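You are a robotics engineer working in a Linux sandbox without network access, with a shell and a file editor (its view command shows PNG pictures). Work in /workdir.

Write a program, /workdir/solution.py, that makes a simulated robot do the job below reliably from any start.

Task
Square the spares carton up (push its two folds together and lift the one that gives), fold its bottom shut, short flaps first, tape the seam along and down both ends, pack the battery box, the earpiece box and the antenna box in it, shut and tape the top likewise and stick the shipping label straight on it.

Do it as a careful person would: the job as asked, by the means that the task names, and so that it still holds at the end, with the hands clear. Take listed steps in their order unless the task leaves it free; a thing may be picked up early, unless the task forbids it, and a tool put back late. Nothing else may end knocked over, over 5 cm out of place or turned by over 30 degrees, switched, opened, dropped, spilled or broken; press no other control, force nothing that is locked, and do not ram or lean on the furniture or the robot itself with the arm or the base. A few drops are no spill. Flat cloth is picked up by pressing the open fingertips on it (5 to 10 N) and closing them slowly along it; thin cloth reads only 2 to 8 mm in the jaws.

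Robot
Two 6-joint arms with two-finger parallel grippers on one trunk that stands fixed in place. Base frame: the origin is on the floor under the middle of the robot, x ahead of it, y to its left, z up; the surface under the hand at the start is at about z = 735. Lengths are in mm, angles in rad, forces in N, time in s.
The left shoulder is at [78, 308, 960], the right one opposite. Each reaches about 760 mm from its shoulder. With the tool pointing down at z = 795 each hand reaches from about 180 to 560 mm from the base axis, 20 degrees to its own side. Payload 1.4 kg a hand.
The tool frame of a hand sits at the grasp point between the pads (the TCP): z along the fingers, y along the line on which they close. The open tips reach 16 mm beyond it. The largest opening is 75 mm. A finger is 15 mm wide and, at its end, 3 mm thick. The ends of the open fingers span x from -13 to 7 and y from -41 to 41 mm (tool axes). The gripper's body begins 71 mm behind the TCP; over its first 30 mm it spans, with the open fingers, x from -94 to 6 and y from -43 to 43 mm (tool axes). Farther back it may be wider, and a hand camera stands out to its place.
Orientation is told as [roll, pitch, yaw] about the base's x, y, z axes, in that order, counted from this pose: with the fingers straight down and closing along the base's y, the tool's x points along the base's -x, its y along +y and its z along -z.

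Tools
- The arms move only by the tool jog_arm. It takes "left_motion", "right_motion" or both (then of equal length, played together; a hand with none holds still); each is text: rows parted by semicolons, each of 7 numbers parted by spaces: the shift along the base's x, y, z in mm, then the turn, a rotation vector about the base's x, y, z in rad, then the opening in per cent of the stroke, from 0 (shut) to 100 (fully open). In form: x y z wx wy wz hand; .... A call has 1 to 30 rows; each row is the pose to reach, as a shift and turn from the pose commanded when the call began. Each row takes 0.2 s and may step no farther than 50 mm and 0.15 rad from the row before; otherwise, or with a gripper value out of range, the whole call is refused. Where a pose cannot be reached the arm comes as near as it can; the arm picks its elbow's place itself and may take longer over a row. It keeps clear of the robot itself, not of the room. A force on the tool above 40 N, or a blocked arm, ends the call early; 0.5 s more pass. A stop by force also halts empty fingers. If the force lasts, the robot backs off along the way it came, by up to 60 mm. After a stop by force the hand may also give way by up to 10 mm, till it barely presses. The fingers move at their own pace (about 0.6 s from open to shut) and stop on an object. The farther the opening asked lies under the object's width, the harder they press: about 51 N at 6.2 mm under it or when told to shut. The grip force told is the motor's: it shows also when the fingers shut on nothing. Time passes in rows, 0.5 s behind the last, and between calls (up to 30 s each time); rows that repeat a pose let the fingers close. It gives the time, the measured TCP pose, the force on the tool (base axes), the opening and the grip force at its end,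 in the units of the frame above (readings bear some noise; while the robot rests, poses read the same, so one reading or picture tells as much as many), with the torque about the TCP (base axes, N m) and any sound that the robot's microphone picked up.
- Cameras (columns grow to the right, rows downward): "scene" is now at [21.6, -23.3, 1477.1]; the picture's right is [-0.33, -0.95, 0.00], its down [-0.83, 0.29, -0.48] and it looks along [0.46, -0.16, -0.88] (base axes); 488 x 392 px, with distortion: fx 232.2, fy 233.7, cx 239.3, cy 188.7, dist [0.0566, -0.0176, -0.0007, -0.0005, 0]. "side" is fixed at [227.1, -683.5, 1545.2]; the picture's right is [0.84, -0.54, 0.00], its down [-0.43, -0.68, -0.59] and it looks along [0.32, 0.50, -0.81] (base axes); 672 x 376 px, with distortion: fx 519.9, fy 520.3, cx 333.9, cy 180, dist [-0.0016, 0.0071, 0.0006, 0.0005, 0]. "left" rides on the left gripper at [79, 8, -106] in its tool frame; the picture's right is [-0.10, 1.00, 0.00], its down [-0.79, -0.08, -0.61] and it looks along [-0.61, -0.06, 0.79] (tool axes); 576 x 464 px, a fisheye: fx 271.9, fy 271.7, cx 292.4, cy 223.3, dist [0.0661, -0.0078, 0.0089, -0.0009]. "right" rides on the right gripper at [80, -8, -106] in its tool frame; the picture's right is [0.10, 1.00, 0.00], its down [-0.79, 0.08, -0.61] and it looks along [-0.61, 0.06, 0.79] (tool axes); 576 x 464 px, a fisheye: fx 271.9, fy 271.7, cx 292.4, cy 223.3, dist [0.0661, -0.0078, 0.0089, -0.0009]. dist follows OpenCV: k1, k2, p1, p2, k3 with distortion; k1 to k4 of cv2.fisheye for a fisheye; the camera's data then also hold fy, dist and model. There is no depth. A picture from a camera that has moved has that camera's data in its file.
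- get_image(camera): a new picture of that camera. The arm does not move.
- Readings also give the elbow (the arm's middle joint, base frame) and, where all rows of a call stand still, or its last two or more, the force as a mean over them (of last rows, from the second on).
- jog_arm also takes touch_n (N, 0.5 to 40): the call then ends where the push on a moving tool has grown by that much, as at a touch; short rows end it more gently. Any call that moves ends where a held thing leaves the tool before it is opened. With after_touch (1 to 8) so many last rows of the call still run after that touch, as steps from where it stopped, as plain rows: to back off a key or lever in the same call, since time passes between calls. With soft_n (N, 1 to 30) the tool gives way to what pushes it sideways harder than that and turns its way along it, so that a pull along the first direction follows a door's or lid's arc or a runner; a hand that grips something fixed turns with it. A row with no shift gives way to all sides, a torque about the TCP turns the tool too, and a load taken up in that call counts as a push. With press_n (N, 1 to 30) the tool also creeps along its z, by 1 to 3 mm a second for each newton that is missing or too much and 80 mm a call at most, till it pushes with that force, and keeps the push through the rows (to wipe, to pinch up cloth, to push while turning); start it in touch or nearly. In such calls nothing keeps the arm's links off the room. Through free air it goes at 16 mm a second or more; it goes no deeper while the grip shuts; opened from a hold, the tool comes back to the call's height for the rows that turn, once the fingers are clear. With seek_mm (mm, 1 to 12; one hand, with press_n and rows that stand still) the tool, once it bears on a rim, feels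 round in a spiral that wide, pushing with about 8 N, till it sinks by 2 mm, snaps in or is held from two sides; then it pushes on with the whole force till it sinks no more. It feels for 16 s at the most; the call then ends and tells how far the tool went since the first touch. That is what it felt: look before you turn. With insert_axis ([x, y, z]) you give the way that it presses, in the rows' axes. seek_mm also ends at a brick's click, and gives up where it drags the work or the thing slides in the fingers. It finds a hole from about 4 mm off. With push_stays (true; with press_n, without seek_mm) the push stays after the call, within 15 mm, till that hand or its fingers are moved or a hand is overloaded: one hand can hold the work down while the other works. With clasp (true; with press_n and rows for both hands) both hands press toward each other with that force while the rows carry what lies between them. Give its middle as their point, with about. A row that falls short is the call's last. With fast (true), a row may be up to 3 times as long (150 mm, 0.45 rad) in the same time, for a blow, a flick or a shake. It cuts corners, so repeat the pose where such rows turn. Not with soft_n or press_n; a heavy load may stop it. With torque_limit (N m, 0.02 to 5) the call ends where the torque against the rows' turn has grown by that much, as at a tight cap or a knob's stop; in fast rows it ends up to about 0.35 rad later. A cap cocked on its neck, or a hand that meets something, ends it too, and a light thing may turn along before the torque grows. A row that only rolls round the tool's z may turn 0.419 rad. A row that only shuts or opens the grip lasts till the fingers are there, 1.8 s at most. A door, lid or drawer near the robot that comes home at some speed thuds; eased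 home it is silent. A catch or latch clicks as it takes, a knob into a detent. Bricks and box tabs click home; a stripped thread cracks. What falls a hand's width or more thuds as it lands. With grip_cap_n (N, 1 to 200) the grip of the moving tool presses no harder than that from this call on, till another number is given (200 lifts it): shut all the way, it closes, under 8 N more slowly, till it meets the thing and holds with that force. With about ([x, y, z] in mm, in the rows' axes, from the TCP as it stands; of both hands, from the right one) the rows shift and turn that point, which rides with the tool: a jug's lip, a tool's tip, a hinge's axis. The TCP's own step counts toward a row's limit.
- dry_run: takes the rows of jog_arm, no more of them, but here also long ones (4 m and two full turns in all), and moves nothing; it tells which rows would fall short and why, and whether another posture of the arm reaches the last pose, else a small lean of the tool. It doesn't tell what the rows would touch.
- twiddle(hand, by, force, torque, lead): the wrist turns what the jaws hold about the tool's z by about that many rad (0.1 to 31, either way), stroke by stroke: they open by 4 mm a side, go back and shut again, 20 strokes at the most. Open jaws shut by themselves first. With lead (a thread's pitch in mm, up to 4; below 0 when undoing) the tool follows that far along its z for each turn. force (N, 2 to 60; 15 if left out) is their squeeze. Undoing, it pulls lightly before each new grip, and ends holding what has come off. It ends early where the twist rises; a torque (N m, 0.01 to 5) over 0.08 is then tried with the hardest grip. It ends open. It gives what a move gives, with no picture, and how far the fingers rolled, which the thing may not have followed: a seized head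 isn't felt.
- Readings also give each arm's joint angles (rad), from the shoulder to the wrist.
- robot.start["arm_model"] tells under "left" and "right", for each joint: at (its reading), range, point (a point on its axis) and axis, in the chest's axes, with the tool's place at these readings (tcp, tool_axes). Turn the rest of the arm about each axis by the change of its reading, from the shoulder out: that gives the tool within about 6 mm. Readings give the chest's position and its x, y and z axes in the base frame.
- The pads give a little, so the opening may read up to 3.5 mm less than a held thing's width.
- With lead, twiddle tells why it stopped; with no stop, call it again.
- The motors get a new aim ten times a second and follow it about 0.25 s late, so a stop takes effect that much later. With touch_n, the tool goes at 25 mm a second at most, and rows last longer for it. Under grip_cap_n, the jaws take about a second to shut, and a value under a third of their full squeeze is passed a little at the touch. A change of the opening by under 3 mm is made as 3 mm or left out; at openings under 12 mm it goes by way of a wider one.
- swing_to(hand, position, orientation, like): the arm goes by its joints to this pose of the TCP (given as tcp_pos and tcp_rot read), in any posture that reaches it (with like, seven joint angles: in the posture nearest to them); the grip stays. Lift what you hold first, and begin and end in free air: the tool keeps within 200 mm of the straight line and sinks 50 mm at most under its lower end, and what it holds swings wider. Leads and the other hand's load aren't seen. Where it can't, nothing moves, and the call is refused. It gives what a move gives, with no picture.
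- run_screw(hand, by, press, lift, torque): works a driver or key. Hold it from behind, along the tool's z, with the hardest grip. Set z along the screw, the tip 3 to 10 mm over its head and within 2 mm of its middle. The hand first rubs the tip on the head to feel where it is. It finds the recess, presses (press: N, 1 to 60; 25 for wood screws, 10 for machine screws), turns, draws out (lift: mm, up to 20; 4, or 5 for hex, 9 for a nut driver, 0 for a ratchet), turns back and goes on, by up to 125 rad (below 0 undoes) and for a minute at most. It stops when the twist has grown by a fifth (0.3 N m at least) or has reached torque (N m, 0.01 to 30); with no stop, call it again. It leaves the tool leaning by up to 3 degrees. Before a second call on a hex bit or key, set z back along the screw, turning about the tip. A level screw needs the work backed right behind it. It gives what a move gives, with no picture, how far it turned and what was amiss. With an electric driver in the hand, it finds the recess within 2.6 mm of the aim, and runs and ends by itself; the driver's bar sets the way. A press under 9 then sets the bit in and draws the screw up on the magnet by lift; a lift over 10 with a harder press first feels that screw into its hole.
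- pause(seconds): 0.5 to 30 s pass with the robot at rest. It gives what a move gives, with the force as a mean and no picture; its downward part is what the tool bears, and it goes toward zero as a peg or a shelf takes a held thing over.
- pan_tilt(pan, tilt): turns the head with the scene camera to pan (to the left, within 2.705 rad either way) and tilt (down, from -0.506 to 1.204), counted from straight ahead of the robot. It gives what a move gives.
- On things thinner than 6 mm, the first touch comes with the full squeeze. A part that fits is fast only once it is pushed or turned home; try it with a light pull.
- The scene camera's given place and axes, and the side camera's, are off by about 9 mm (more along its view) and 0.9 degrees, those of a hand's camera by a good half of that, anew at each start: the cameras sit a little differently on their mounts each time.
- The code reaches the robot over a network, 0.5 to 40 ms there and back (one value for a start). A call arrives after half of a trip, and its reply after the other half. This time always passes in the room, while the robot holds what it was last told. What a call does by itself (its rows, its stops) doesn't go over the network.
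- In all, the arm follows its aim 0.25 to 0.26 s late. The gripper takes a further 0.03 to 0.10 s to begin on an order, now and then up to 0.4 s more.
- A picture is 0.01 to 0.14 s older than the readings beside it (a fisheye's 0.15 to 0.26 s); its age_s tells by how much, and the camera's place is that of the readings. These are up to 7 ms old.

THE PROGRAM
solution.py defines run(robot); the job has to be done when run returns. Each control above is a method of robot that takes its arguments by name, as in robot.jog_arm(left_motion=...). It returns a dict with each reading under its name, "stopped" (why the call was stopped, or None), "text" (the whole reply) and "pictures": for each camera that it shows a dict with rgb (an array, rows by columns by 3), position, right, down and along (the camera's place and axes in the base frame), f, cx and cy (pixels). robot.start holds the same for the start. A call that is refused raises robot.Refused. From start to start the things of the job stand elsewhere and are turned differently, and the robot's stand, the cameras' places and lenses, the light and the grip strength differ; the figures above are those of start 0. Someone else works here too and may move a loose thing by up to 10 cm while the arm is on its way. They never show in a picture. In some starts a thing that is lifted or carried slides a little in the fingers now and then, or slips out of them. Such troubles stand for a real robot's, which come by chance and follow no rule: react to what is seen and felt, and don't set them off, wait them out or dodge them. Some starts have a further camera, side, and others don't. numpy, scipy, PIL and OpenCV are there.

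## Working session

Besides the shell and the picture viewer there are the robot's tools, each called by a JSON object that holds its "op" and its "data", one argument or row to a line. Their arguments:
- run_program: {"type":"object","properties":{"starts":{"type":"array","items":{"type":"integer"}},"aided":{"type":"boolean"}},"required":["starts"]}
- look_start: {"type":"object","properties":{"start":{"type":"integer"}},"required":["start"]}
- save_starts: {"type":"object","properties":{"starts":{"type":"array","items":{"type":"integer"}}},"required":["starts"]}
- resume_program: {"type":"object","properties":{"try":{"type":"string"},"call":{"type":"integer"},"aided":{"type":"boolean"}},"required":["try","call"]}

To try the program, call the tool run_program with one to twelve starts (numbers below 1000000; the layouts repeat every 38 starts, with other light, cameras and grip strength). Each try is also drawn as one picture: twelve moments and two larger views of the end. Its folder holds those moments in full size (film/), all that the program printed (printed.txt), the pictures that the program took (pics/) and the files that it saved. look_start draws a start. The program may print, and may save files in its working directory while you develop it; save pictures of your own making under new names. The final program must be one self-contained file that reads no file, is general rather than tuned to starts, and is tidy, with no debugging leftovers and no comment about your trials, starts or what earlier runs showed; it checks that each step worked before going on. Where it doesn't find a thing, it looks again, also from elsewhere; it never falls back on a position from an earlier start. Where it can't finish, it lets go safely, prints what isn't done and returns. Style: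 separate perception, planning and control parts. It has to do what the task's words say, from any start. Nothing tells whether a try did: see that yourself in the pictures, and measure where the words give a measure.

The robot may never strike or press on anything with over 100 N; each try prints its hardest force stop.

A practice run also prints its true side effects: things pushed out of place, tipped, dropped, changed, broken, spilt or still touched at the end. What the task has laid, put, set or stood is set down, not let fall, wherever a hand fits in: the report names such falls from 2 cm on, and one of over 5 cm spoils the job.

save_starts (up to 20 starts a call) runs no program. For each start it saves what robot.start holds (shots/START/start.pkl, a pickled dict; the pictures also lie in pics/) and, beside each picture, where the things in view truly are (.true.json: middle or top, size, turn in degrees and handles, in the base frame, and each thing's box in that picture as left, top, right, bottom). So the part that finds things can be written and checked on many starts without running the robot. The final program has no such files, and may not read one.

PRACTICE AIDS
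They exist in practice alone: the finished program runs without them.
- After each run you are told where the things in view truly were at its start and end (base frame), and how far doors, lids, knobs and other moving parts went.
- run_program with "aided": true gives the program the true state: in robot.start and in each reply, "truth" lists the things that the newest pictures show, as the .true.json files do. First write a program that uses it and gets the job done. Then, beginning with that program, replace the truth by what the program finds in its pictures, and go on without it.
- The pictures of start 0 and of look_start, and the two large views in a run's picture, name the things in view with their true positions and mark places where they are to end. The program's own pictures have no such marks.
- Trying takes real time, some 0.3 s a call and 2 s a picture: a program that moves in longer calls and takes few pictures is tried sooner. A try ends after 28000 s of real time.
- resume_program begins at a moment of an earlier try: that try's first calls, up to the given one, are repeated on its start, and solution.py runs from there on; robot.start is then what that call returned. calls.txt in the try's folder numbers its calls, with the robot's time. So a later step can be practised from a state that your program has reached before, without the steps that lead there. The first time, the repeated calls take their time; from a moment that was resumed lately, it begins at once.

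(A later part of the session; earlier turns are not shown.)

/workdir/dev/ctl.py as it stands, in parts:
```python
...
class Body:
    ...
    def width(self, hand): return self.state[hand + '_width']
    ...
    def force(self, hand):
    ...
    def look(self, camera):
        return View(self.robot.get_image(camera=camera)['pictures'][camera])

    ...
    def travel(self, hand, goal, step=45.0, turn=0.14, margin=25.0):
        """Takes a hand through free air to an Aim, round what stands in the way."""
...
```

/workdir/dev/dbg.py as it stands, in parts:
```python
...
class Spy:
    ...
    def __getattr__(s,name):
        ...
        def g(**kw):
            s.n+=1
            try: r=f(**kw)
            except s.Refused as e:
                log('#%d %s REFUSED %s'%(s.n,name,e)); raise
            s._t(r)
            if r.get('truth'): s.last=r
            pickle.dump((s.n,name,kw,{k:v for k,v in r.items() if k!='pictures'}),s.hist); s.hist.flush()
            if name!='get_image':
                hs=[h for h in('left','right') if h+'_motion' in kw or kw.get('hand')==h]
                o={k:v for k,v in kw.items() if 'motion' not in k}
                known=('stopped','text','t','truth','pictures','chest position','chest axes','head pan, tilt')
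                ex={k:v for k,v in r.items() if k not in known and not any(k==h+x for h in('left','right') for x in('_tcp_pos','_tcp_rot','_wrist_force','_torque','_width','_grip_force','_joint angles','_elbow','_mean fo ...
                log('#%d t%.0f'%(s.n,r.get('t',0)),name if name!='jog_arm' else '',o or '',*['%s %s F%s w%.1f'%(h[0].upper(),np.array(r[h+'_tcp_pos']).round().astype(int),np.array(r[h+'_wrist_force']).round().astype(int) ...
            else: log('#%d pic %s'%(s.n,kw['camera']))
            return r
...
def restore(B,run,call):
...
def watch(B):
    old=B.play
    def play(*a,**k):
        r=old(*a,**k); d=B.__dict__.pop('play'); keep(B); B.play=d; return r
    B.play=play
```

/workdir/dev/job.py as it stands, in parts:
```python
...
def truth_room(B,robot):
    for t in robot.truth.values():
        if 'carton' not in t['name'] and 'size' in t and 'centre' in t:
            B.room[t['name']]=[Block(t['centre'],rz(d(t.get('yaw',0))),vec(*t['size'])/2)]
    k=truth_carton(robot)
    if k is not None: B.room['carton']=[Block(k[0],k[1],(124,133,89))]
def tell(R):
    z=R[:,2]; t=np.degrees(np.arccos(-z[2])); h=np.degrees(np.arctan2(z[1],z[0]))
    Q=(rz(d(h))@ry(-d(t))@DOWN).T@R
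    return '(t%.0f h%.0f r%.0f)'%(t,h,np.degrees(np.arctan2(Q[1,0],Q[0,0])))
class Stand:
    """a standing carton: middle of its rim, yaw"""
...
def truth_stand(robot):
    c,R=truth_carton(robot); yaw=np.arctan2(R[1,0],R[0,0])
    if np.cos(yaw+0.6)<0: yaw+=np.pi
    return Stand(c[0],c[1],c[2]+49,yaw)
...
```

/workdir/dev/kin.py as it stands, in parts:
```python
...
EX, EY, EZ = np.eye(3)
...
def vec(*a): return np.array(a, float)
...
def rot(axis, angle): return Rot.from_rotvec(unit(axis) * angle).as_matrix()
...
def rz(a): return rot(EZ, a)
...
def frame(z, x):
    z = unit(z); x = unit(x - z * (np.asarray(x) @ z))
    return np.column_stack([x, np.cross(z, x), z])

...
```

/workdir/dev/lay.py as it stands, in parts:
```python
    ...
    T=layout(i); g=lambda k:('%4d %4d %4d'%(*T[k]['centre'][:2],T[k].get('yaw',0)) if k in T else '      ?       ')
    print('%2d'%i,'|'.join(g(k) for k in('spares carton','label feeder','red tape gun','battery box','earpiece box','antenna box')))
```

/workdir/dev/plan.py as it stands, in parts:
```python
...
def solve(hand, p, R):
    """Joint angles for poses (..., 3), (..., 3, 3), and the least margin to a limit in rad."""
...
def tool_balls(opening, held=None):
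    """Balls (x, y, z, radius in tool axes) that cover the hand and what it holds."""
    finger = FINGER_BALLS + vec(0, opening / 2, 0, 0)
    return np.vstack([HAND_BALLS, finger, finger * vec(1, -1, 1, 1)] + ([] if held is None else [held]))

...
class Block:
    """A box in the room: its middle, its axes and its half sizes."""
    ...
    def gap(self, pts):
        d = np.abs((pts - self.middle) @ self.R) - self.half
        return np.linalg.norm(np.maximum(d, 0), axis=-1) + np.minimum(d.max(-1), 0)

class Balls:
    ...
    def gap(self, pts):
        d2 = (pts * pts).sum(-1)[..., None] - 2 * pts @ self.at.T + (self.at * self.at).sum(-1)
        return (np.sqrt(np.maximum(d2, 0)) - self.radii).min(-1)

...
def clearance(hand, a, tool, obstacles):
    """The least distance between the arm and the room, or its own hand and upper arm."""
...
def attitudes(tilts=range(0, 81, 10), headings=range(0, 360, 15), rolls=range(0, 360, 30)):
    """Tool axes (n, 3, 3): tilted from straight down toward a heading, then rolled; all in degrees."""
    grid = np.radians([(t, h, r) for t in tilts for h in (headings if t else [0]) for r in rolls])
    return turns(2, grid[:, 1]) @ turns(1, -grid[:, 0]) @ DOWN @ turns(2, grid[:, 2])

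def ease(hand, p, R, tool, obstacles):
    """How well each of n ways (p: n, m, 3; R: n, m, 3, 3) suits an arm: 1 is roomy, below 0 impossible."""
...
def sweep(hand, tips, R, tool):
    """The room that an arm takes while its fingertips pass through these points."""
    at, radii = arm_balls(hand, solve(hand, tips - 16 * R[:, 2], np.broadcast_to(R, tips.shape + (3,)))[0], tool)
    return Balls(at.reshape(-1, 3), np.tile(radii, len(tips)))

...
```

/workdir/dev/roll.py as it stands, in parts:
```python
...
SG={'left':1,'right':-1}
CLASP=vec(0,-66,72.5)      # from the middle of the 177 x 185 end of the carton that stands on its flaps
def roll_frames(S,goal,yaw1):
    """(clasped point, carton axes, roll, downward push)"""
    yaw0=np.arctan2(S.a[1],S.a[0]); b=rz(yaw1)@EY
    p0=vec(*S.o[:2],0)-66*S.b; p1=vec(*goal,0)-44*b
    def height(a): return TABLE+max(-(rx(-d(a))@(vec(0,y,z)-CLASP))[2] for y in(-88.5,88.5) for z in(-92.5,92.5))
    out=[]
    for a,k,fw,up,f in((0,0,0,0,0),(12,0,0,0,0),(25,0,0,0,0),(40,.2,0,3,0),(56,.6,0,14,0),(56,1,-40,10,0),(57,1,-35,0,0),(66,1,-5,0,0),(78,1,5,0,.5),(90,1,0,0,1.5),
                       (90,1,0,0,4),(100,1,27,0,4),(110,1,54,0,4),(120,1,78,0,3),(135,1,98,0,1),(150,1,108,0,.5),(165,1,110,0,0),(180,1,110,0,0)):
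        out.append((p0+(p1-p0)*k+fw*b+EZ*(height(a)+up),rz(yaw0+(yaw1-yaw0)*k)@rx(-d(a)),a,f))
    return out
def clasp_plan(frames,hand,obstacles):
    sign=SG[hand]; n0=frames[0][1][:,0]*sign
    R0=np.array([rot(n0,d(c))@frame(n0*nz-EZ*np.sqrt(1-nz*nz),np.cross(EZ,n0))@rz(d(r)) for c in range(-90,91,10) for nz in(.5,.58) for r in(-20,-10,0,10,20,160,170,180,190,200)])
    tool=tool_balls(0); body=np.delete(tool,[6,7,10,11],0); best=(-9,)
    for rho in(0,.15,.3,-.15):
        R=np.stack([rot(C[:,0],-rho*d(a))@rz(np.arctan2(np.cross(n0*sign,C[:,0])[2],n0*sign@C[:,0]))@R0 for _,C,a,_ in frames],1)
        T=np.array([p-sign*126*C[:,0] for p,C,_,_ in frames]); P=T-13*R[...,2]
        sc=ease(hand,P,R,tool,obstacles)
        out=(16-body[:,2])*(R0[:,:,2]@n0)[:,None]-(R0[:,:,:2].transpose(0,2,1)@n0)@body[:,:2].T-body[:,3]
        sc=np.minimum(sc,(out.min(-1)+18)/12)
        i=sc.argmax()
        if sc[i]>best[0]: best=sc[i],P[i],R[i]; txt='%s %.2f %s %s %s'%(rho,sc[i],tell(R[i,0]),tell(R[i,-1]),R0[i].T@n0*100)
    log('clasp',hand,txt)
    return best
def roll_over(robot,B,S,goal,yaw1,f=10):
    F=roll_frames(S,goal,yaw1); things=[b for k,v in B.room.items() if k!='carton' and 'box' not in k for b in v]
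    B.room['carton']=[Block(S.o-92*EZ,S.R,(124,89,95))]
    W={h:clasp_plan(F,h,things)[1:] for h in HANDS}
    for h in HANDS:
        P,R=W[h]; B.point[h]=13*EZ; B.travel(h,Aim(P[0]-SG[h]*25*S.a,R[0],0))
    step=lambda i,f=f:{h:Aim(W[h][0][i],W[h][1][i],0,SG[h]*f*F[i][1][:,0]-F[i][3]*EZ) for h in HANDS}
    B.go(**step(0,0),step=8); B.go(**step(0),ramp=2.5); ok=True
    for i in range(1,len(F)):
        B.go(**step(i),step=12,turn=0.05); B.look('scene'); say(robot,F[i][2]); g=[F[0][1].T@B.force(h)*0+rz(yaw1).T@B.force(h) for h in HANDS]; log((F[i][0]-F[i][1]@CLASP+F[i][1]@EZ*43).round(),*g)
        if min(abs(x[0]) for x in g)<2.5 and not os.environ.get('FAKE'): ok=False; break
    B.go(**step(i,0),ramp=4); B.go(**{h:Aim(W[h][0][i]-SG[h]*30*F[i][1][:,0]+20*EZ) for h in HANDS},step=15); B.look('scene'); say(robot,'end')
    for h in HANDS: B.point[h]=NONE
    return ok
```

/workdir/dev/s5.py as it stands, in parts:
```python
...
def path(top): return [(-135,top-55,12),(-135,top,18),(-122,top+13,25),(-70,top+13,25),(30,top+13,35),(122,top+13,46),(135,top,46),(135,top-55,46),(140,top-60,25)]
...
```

```bash
cd /workdir; grep -v '^#' runs/067*/log.txt | sed 's/ w 9.*top/ top/' | paste -sd' ' | sed 's/     /\n/g' | cut -c1-200; grep -E "STOP|\{" runs/067*/log.txt | cut -c1-200; cat runs/067*/printed.txt | tail -5
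```

```text
restore err 0.19999999999998863 clasp left 0 0.70 (t48 h7 r-11) (t48 h-7 r-11) [-29.6 -81.4  50. ] clasp right 0.15 0.55 (t73 h81 r-10) (t51 h75 r8) [-29.6  81.4  50. ]
12 o [ 486 -103  886] yaw -40 tip 99 roll 1 top 1.2 -0.0 -0.0 0.9 [ 484. -104.  886.] [8.7 1.8 1.2] [-9.4 -3.3  1.3]
25 o [ 478 -112  896] yaw -40 tip 114 roll 0 top 1.2 -0.0 -0.0 0.9 [ 477. -112.  895.] [9.3 2.3 0.2] [-9.5 -2.8  1. ]
40 o [ 445 -150  892] yaw -39 tip 157 roll 1 top 1.2 -0.0 -0.0 0.9 [ 466. -126.  899.] [9.3 2.3 0.3] [-9.4 -2.9  1. ]
56 o [ 452 -143  897] yaw -44 tip 147 roll 1 top 1.2 -0.0 -0.0 0.9 [ 451. -141.  898.] [9.5 1.5 0.6] [-9.1 -2.7  1.3]
56 o [ 420 -166  894] yaw -52 tip 146 roll 1 top 1.2 -0.0 -0.0 0.9 [ 416. -166.  894.] [ 9.6 -0.1  0.6] [-9.8 -0.8  1.3]
57 o [ 421 -165  886] yaw -51 tip 147 roll 1 top 1.2 -0.0 -0.0 0.9 [ 419. -164.  883.] [11.   0.7 -0.8] [-10.3   0.3   0.3]
66 o [ 438 -155  874] yaw -51 tip 156 roll 2 top 1.2 -0.0 -0.0 1.0 [ 435. -153.  871.] [10.1  0.6  0.3] [-9.8  0.1  0. ]
78 o [ 436 -154  853] yaw -51 tip 165 roll -0 top 1.2 -0.0 -0.0 2.2 [ 431. -156.  850.] [10.6  1.  -1.7] [-10.   -0.2  -0.1]
90 o [ 418 -164  824] yaw -52 tip 180 roll -0 top 1.2 -0.0 -0.0 1.2 [ 415. -167.  824.] [ 9.8  0.4 -1.3] [-9.7  0.5 -0.5]
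90 o [ 418 -164  824] yaw -52 tip -180 roll -0 top 1.2 -0.0 -0.0 1.2 [ 415. -167.  824.] [ 9.6  0.3 -3.5] [-9.7 -0.1 -2.6]
100 o [ 431 -154  831] yaw -52 tip -170 roll 0 top 1.2 -0.0 -0.0 1.2 [ 428. -158.  831.] [ 9.7 -0.3 -3.3] [-9.3 -0.2 -3.1]
110 o [ 444 -143  836] yaw -52 tip -160 roll -0 top 1.2 -0.0 -0.0 1.2 [ 442. -148.  835.] [10.1  0.1 -3.4] [-9.  -0.2 -3.4]
120 o [ 458 -132  837] yaw -52 tip -149 roll -0 top 1.2 -0.0 -0.0 1.2 [ 455. -139.  836.] [ 9.9 -0.4 -1.9] [-8.5 -0.2 -2.5]
135 o [ 472 -124  835] yaw -51 tip -139 roll -0 top 1.2 0.9 -0.0 1.2 [ 464. -133.  833.] [11.3  0.4 -1.9] [-8.6  0.  -2.4]
150 o [ 478 -124  828] yaw -52 tip -127 roll 0 top 1.2 2.5 0.1 1.2 [ 469. -130.  822.] [11.8  1.  -2.8] [-9.3  1.6 -3.8]
165 o [ 476 -125  819] yaw -57 tip -116 roll -0 top 3.1 3.1 2.1 1.2 [ 471. -128.  806.] [12.   0.8 -3.5] [-10.    3.5  -6.2]
180 o [ 450 -138  800] yaw -62 tip -98 roll -0 top 6.4 1.7 2.3 1.2 [ 475. -125.  784.] [ 7.7 -1.4  0.6] [-9.   3.  -4.8]
end o [ 433 -151  787] yaw -58 tip -90 roll 0 top 1.3 1.5 1.4 1.2
```

```bash
cd /workdir
python3 - <<'E'
s=open('dev/roll.py').read()
s=s.replace("for nz in(.5,.58) for r in(-20,-10,0,10,20,160,170,180,190,200)])","for nz in(.53,.58,.63) for r in(-30,-20,-10,0,10,20,30,150,160,170,180,190,200,210)])\n    n=np.swapaxes(R0,1,2)@n0; R0=R0[(94*np.maximum(-n[:,0],0)+43*abs(n[:,1])-87*n[:,2]<-4)&(n[:,0]<.42)&((abs(n[:,1])>.74)|(R0[:,2,2]<-.75))]")
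i=s.index("        out=(16-body"); j=s.index("        i=sc.argmax()")
s=s[:i]+s[j:]
s=s.replace("(120,1,78,0,3),(135,1,98,0,1),(150,1,108,0,.5),(165,1,110,0,0),(180,1,110,0,0)","(120,1,80,0,3),(135,1,112,0,1),(150,1,132,0,0),(165,1,142,0,0),(180,1,144,0,.5)").replace("p1=vec(*goal,0)-44*b","p1=vec(*goal,0)-78*b")
open('dev/roll.py','w').write(s)
E
cat > /tmp/t.py <<'E'
import sys; sys.path.insert(0,'/workdir/dev')
import dbg; dbg.log=lambda *a:None
from roll import *
import roll; roll.log=lambda *a:None
room=[Block((700,0,700),np.eye(3),(500,1200,35))]
for s,u in(((490,-140,-38),(475,-125,-55)),((490,-140,-38),(470,-140,-60)),((490,-140,-38),(450,-130,-65)),((470,-150,-38),(450,-140,-55)),((470,-130,-45),(450,-140,-55)),((460,-140,-55),(450,-140,-55)),((490,-140,-38),(490,-140,-55))):
    F=roll_frames(Stand(s[0],s[1],920,d(s[2])),u[:2],d(u[2])); o=[]
    for h in HANDS:
        sc,P,R=clasp_plan(F,h,room); o+=['%.2f'%sc,tell(R[0]),tell(R[-1]),(R[0].T@F[0][1][:,0]*SG[h]*100).round()]
    print(s,u,*o)
E
python3 /tmp/t.py
```

```text
(490, -140, -38) (475, -125, -55) 0.67 (t48 h-6 r-37) (t48 h-23 r-37) [-13. -76.  63.] -1.00 (t90 h84 r-0) (t90 h67 r-0) [ 0. 85. 53.]
(490, -140, -38) (470, -140, -60) 0.67 (t48 h-6 r-37) (t48 h-28 r-37) [-13. -76.  63.] -1.00 (t90 h84 r-0) (t90 h62 r-0) [ 0. 85. 53.]
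(490, -140, -38) (450, -130, -65) 0.65 (t40 h-26 r-64) (t52 h-28 r-30) [-13. -76.  63.] -1.00 (t90 h84 r-0) (t90 h57 r-0) [ 0. 85. 53.]
(470, -150, -38) (450, -140, -55) 0.67 (t40 h-50 r64) (t52 h-92 r30) [-13.  76.  63.] -0.78 (t65 h88 r-163) (t45 h84 r-141) [  0. -85.  53.]
(470, -130, -45) (450, -140, -55) 0.67 (t40 h-57 r64) (t52 h-92 r30) [-13.  76.  63.] 0.29 (t65 h81 r177) (t45 h84 r-161) [ 29. -80.  53.]
(460, -140, -55) (450, -140, -55) 0.67 (t40 h-67 r64) (t52 h-92 r30) [-13.  76.  63.] 0.54 (t73 h69 r11) (t52 h78 r30) [-0. 85. 53.]
(490, -140, -38) (490, -140, -55) 0.67 (t40 h-50 r64) (t52 h-92 r30) [-13.  76.  63.] -1.00 (t90 h84 r-0) (t90 h67 r-0) [ 0. 85. 53.]
```

```bash
cd /workdir; cat >> dev/plan.py <<'E'

def glide(hand, p, R, tool, obstacles, limit=None, apart=None):
    """Picks one of n poses at each of m stations (p: m, n, 3; R: m, n, 3, 3), so that the arm has room and the hand turns little."""
    m, n = p.shape[:2]
    score = ease(hand, p.reshape(-1, 1, 3), R.reshape(-1, 1, 3, 3), tool, obstacles).reshape(m, n)
    if limit is not None:
        score = np.minimum(score, limit)
    a = solve(hand, p, R)[0]
    own = np.exp(np.minimum(-score / 0.2, 12))
    cost, back = own[0], []
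    for i in range(1, m):
        flat = R[i - 1].reshape(n, 9)
        total = cost[:, None] + 2.0 * (3 - flat @ flat.T) + 9 * (np.abs(a[i - 1, :, None, 5] - a[i, :, 5]) > 1.5)
        back.append(total.argmin(0))
        cost = total.min(0) + own[i]
    picks = [cost.argmin()]
    for b in reversed(back):
        picks.insert(0, b[picks[0]])
    picks = np.arange(m), picks
    return score[picks].min(), p[picks], R[picks]
E
python3 - <<'E'
s=open('dev/roll.py').read()
i=s.index("def clasp_plan"); j=s.index("def roll_over")
s=s[:i]+'''CORNERS=np.array([(x,y,z) for x in(-94,-44,6) for y in(-43,43) for z in(-71,-101)]+[(99,0,-106),(79,-25,-100),(79,25,-100)],float)
def clasp_plan(frames,hand,obstacles):
    sign=SG[hand]; n0=sign*EX
    R0=np.array([rot(n0,d(c))@frame(n0*nz-EZ*np.sqrt(1-nz*nz),np.cross(EZ,n0))@rz(d(r)) for c in range(-90,91,6) for nz in(.48,.53,.58,.63) for r in(-20,-10,0,10,20,160,170,180,190,200)])
    n=np.swapaxes(R0,1,2)@n0; R0=R0[(abs(n[:,1])>.77)|(R0[:,2,2]<-.75)]
    R=np.stack([frame(EZ,C[:,0])@R0 for _,C,_,_ in frames])
    P=np.array([p-sign*126*C[:,0] for p,C,_,_ in frames])[:,None]-13*R[...,2]
    lim=np.array([Block(p-C@CLASP,C,(123.5,88.5,92.5)).gap(P[i,:,None]+CORNERS@np.swapaxes(R[i],1,2)).min(-1)/15 for i,(p,C,_,_) in enumerate(frames)])
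    best=glide(hand,P,R,tool_balls(0),[Block(o.middle-12*EZ,o.R,o.half) for o in obstacles],lim)
    log('clasp',hand,'%.2f'%best[0],*[tell(r) for r in best[2][::4]])
    return best
'''+s[j:]
open('dev/roll.py','w').write(s)
E
cat > /tmp/t.py <<'E'
import sys,time; sys.path.insert(0,'/workdir/dev')
from roll import *
import roll; roll.log=lambda *a:None
room=[Block((700,0,700),np.eye(3),(500,1200,35))]
for s,u in(((490,-140,-38),(420,-115,-55)),((490,-140,-38),(400,-135,-55)),((470,-150,-38),(420,-115,-55)),((490,-160,-35),(420,-115,-55))):
    F=roll_frames(Stand(s[0],s[1],920,d(s[2])),u[:2],d(u[2])); t=time.time()
    for h in HANDS:
        sc,P,R=clasp_plan(F,h,room); print(s,u,h,'%.2f'%sc,*[tell(r) for r in R[[0,4,7,10,14,17]]],'%.1f'%(time.time()-t))
E
python3 /tmp/t.py
```

```text
(490, -140, -38) (420, -115, -55) left 1.02 (t39 h-45 r-79) (t39 h-56 r-79) (t39 h-62 r-79) (t39 h-62 r-79) (t39 h-62 r-79) (t39 h-62 r-79) 0.3
(490, -140, -38) (420, -115, -55) right -0.20 (t64 h84 r-145) (t65 h78 r-153) (t55 h75 r-164) (t51 h78 r-170) (t51 h78 r-170) (t47 h82 r-164) 0.4
(490, -140, -38) (400, -135, -55) left 1.05 (t55 h-78 r35) (t55 h-88 r35) (t55 h-95 r35) (t55 h-95 r35) (t55 h-95 r35) (t55 h-95 r35) 0.2
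(490, -140, -38) (400, -135, -55) right -0.20 (t64 h84 r-145) (t59 h76 r-151) (t55 h75 r-154) (t47 h82 r-164) (t47 h82 r-164) (t47 h82 r-164) 0.4
(470, -150, -38) (420, -115, -55) left 1.02 (t39 h-45 r-79) (t39 h-56 r-79) (t39 h-62 r-79) (t39 h-62 r-79) (t39 h-62 r-79) (t39 h-62 r-79) 0.2
(470, -150, -38) (420, -115, -55) right -0.17 (t59 h86 r-141) (t64 h74 r-155) (t55 h75 r-164) (t51 h78 r-170) (t51 h78 r-170) (t47 h82 r-164) 0.4
(490, -160, -35) (420, -115, -55) left 1.02 (t39 h-42 r-79) (t39 h-54 r-79) (t39 h-62 r-79) (t39 h-62 r-79) (t39 h-62 r-79) (t39 h-62 r-79) 0.2
(490, -160, -35) (420, -115, -55) right -1.13 (t59 h89 r-141) (t64 h75 r-155) (t55 h75 r-164) (t51 h78 r-170) (t51 h78 r-170) (t47 h82 r-164) 0.4
```

```bash
cd /workdir; cat > /tmp/t.py <<'E'
import sys,time; sys.path.insert(0,'/workdir/dev')
from roll import *
import roll; roll.log=lambda *a:None
room=[Block((700,0,700),np.eye(3),(500,1200,35))]
for s,u in(((490,-140,-41),(420,-115,-60)),((470,-120,-45),(420,-115,-60)),((470,-120,-50),(420,-115,-60)),((450,-120,-55),(420,-115,-60)),((440,-120,-60),(420,-115,-60)),((440,-120,-65),(420,-115,-65)),((440,-140,-60),(400,-135,-60)),((440,-120,-75),(420,-115,-62))):
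    F=roll_frames(Stand(s[0],s[1],920,d(s[2])),u[:2],d(u[2])); t=time.time()
    for h in HANDS[1:]:
        sc,P,R=clasp_plan(F,h,room); print(s,u,h,'%.2f'%sc,*[tell(r) for r in R[[0,4,10,17]]],(solve(h,P,R)[1]*10).round()[::2],clearance(h,solve(h,P,R)[0],tool_balls(0),room).round()[::2])
E
python3 /tmp/t.py
```

```text
(490, -140, -41) (420, -115, -60) right 0.10 (t69 h80 r-148) (t60 h75 r-159) (t51 h73 r-170) (t47 h77 r-164) [2. 1. 3. 5. 4. 4. 3. 1. 0.] [108. 158. 191. 126. 159. 128. 126.  97.  33.]
(470, -120, -45) (420, -115, -60) right 0.81 (t64 h77 r25) (t59 h70 r29) (t55 h70 r36) (t57 h74 r38) [4. 3. 5. 5. 6. 6. 5. 6. 6.] [133. 183. 193. 121. 139. 134. 144. 116.  52.]
(470, -120, -50) (420, -115, -60) right 0.88 (t54 h76 r33) (t54 h70 r33) (t55 h70 r36) (t57 h74 r38) [5. 3. 5. 5. 6. 6. 5. 6. 6.] [160. 210. 191. 121. 139. 134. 144. 116.  52.]
(450, -120, -55) (420, -115, -60) right 1.05 (t49 h74 r28) (t49 h71 r28) (t51 h73 r30) (t55 h80 r35) [6. 4. 4. 5. 7. 6. 5. 6. 6.] [161. 210. 190. 135. 152. 146. 147. 119.  55.]
(440, -120, -60) (420, -115, -60) right 1.05 (t49 h69 r28) (t49 h69 r28) (t51 h73 r30) (t55 h80 r35) [7. 5. 5. 5. 7. 6. 5. 6. 6.] [161. 186. 179. 135. 152. 146. 147. 119.  55.]
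(440, -120, -65) (420, -115, -65) right 1.06 (t51 h68 r30) (t51 h68 r30) (t51 h68 r30) (t55 h75 r35) [7. 6. 5. 5. 7. 7. 6. 6. 6.] [155. 169. 162. 117. 134. 123. 147. 119.  55.]
(440, -140, -60) (400, -135, -60) right 0.95 (t49 h69 r28) (t49 h69 r28) (t49 h69 r28) (t55 h80 r35) [7. 5. 4. 4. 6. 7. 6. 6. 6.] [161. 187. 168. 120. 133. 121. 148. 119.  55.]
(440, -120, -75) (420, -115, -62) right 1.06 (t51 h58 r30) (t51 h66 r30) (t51 h71 r30) (t55 h78 r35) [7. 7. 6. 4. 6. 7. 6. 6. 6.] [113. 132. 155. 129. 147. 137. 147. 119.  55.]
```

```bash
cd /workdir; cat > dev/pack.py <<'E'
from roll import *
def slide(robot,B,c0,yaw0,c1,yaw1,z,spots,obstacles,press=5):
    """both hands' fingertips bear on the thing and take it along"""
    k=np.linspace(0,1,5); W={}
    R0=attitudes(range(0,41,8),range(0,360,15),range(0,360,45))
    for h in HANDS:
        T=np.array([vec(*(c0+(c1-c0)*s),z)+rz(yaw0+(yaw1-yaw0)*s)@vec(*spots[h],0) for s in k]); T=np.vstack([T[0]+35*EZ,T,T[-1]+35*EZ])
        R=np.broadcast_to(R0,(7,)+R0.shape); sc,P,R=glide(h,T[:,None]-16*R[...,2],R,tool_balls(0),obstacles); log('slide',h,'%.2f'%sc,tell(R[0]),tell(R[-1])); W[h]=P,R
        B.point[h]=16*EZ; B.travel(h,Aim(P[0],R[0],0)); obstacles=obstacles+[sweep(h,T,R[3],tool_balls(0))]
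    st=lambda ii,f:{h:[Aim(W[h][0][i]+4*EZ,W[h][1][i],0,-f*EZ) for i in ii] for h in HANDS}
    B.go(**st([1],0),step=12); B.go(**st([1],press),ramp=2.5); B.go(**st(range(2,6),press),step=10,turn=0.05); B.go(**st([5,6],0),step=15)
    for h in HANDS: B.point[h]=NONE
SIZE={'battery box':(90,52,28),'earpiece box':(70,50,32),'antenna box':(120,34,26)}
def take_box(robot,B,name,hand='left',tilt=30,off=15):
    t=robot.truth[name]; c=vec(*t['centre'][:2],TABLE); best=(-9,)
    for flip in(0,180):
        R=att(tilt,t['yaw']+flip,0); a=rz(d(t['yaw']+flip))@EX; T=c+(off+6)*a+11*EZ
        P=np.array([T+70*EZ,T])-16*R[:,2]; sc=ease(hand,P[None],np.array([[R,R]]),tool_balls(70),[o for k,v in B.room.items() if k not in(name,'table') for o in v])[0]
        if sc>best[0]: best=sc,P,R,c+SIZE[name][2]/2*EZ,rz(d(t['yaw']+flip))
    sc,P,R,c,Q=best; log('take',name,'%.2f'%sc,tell(R))
    B.travel(hand,Aim(P[0],R,100)); B.go(**{hand:Aim(P[1])},step=12); B.go(**{hand:[Aim(grip=0)]*8},grip_cap_n=12); B.room.pop(name)
    L,Wd,H=SIZE[name]; B.held[hand]=np.array([(*((c+Q@vec(x,0,0)-P[1])@R),max(Wd,H)/2+3) for x in(-L/2+15,0,L/2-15)])
    B.go(**{hand:Aim(P[0])},step=15); log(B.width(hand),B.state[hand+'_grip_force'],B.force(hand))
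def put_in(robot,B,name,n,tilt=30):
    B.look('scene'); S=truth_stand(robot) if not os.environ.get('FAKE') else Stand(420,-115,836,d(-60)); B.room['carton']=[Block(S.o-8*EZ,S.R,(124,89,94))]
    R=S.R@att(tilt,0,0); at=lambda s,n,z,**k:tip(vec(*S.o[:2],z)+s*S.a+n*S.b,R,**k)
    B.travel('left',at(55,0,965)); B.go(left=[at(55,0,800),at(40,n,795)],step=15); B.look('left'); B.go(left=[at(40,n,760),at(40,n,753,push=-1.5*EZ)],step=8); log(B.force('left'))
    g=(SIZE[name][1]+9)/.75; B.go(left=[Aim(grip=g)]*4+[Aim(push=NONE)],grip_cap_n=200); B.held['left']=None
    B.go(left=[at(40,n,800),at(55,0,805)],step=12); return S,at
def where(robot,B,S):
    B.look('scene'); say(robot,'')
    if os.environ.get('FAKE'): return
    S=truth_stand(robot); log(*[(k[:3],(S.R.T@(vec(*robot.truth[k]['centre'])-vec(*S.o[:2],743))).round().tolist(),round((robot.truth[k]['yaw']-np.degrees(np.arctan2(S.a[1],S.a[0]))+90)%180-90)) for k in SIZE])
E
cat > solution.py <<'E'
import sys,os
sys.path.insert(0,'/workdir/dev')
from pack import *
def run(robot):
    robot=Spy(robot); B=Body(robot); restore(B,'052',273); watch(B)
    F=os.environ.get('FAKE')
    B.look('scene'); S=truth_stand(robot) if not F else Stand(489,-98,920,d(-41))
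    B.room['carton']=[Block(S.o-92*EZ,S.R,(124,89,95))]
    slide(robot,B,S.o[:2],np.arctan2(S.a[1],S.a[0]),vec(460,-120),d(-56),924,{'left':(-85,45),'right':(70,-45)},[o for k,v in B.room.items() if k!='carton' for o in v])
    B.look('scene'); say(robot,'slid'); S=truth_stand(robot) if not F else Stand(460,-120,920,d(-56))
    B.room['carton']=[Block(S.o-92*EZ,S.R,(124,89,95))]
    roll_over(robot,B,S,(420,-115),d(-60)); B.look('side')
    B.room['carton']=[Block(vec(420,-115,828),rz(d(-60)),(130,95,94))]
    B.travel('right',Aim(vec(380,-480,950),att(20,0,0)))
    for name,n in(('battery box',-34),('earpiece box',34),('antenna box',0)):
        B.travel('left',Aim(vec(330,330,980),att(20,0,0))); B.look('scene'); truth_room(B,robot); B.room['carton']=[Block(vec(420,-115,828),rz(d(-60)),(130,95,94))]
        take_box(robot,B,name); S,at=put_in(robot,B,name,n)
        if n==34:
            B.go(left=[Aim(grip=0)]*3+[at(30,0,795),at(30,0,757)],step=8); B.go(left=[Aim(grip=g) for g in(15,30,45,60,72,72,50,40)]); B.go(left=[at(30,0,800),at(55,0,805)],step=12)
        B.go(left=at(55,0,965),step=25); B.look('left'); B.travel('left',Aim(vec(330,330,980),att(20,0,0))); B.look('side'); where(robot,B,S)
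E
python3 dev/fake.py 052 273 | tail -3; grep -v '^#' /tmp/fk/log.txt | grep -E "^[a-z]"
```

```text
restore err 0.0
slide left 1.65 (t32 h-75 r45) (t32 h-75 r45)
slide right 1.65 (t24 h30 r90) (t24 h30 r90)
clasp left 1.03 (t39 h-49 r-71) (t39 h-51 r-71) (t39 h-53 r-71) (t39 h-53 r-71) (t39 h-53 r-71)
clasp right 1.05 (t49 h73 r28) (t49 h71 r28) (t49 h69 r28) (t55 h80 r35) (t55 h80 r35)
take battery box 0.55 (t30 h-17 r0)Traceback (most recent call last):
  File "/workdir/dev/fake.py", line 44, in <module>
    runpy.run_path('/workdir/solution.py')['run'](Fake(st)); print('fake ok')
    ~~~~~~~~~~~~~~~~~~~~~~~~~~~~~~~~~~~~~~~~~~~~~^^^^^^^^^^
  File "/workdir/solution.py", line 17, in run
    take_box(robot,B,name); S,at=put_in(robot,B,name,n)
                                 ~~~~~~^^^^^^^^^^^^^^^^
  File "/workdir/dev/pack.py", line 27, in put_in
    B.travel('left',at(55,0,965)); B.go(left=[at(55,0,800),at(40,n,795)],step=15); B.look('left'); B.go(left=[at(40,n,760),at(40,n,753,push=-1.5*EZ)],step=8); log(B.force('left'))
    ~~~~~~~~^^^^^^^^^^^^^^^^^^^^^
  File "/workdir/dev/ctl.py", line 122, in travel
    self.command(hand, goal)
    ~~~~~~~~~~~~^^^^^^^^^^^^
  File "/workdir/dev/ctl.py", line 55, in command
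    raise RuntimeError('%s out of reach %s %s %.2f' % (hand, aim.p, np.degrees(a), margin))
RuntimeError: left out of reach [ 443.5 -155.7  978.9] [-49.1  63.3 -76.2  73.4   5.4   9.5] -0.46
```

```bash
cd /workdir; ls; ls dev; wc -l dev/*.py; cat solution.py
```

```text
dev
pics
runs
shots
solution.py
start0
v
__pycache__
cam.py
crop.py
ctl.py
dbg.py
fake.py
grip.py
gunx.py
job.py
k0.py
kin.py
lay.py
mont.py
pack.py
plan.py
roll.py
s1.py
s2.py
s3.py
s4.py
s5.py
s6.py
s7.py
s8.py
s9.py
show.sh
stiff.py
t1.py
tape.py
vik.py
vu.py
   57 dev/cam.py
    7 dev/crop.py
  136 dev/ctl.py
   58 dev/dbg.py
   44 dev/fake.py
   18 dev/grip.py
   14 dev/gunx.py
  184 dev/job.py
   18 dev/k0.py
   74 dev/kin.py
   10 dev/lay.py
   16 dev/mont.py
   33 dev/pack.py
  188 dev/plan.py
   38 dev/roll.py
   25 dev/s1.py
   10 dev/s2.py
   20 dev/s3.py
   27 dev/s4.py
   36 dev/s5.py
   37 dev/s6.py
   23 dev/s7.py
   12 dev/s8.py
    9 dev/s9.py
   14 dev/stiff.py
    8 dev/t1.py
   30 dev/tape.py
   31 dev/vik.py
   26 dev/vu.py
 1203 total
import sys,os
sys.path.insert(0,'/workdir/dev')
from pack import *
def run(robot):
    robot=Spy(robot); B=Body(robot); restore(B,'052',273); watch(B)
    F=os.environ.get('FAKE')
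    B.look('scene'); S=truth_stand(robot) if not F else Stand(489,-98,920,d(-41))
    B.room['carton']=[Block(S.o-92*EZ,S.R,(124,89,95))]
    slide(robot,B,S.o[:2],np.arctan2(S.a[1],S.a[0]),vec(460,-120),d(-56),924,{'left':(-85,45),'right':(70,-45)},[o for k,v in B.room.items() if k!='carton' for o in v])
    B.look('scene'); say(robot,'slid'); S=truth_stand(robot) if not F else Stand(460,-120,920,d(-56))
    B.room['carton']=[Block(S.o-92*EZ,S.R,(124,89,95))]
    roll_over(robot,B,S,(420,-115),d(-60)); B.look('side')
    B.room['carton']=[Block(vec(420,-115,828),rz(d(-60)),(130,95,94))]
    B.travel('right',Aim(vec(380,-480,950),att(20,0,0)))
    for name,n in(('battery box',-34),('earpiece box',34),('antenna box',0)):
        B.travel('left',Aim(vec(330,330,980),att(20,0,0))); B.look('scene'); truth_room(B,robot); B.room['carton']=[Block(vec(420,-115,828),rz(d(-60)),(130,95,94))]
        take_box(robot,B,name); S,at=put_in(robot,B,name,n)
        if n==34:
            B.go(left=[Aim(grip=0)]*3+[at(30,0,795),at(30,0,757)],step=8); B.go(left=[Aim(grip=g) for g in(15,30,45,60,72,72,50,40)]); B.go(left=[at(30,0,800),at(55,0,805)],step=12)
        B.go(left=at(55,0,965),step=25); B.look('left'); B.travel('left',Aim(vec(330,330,980),att(20,0,0))); B.look('side'); where(robot,B,S)
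```

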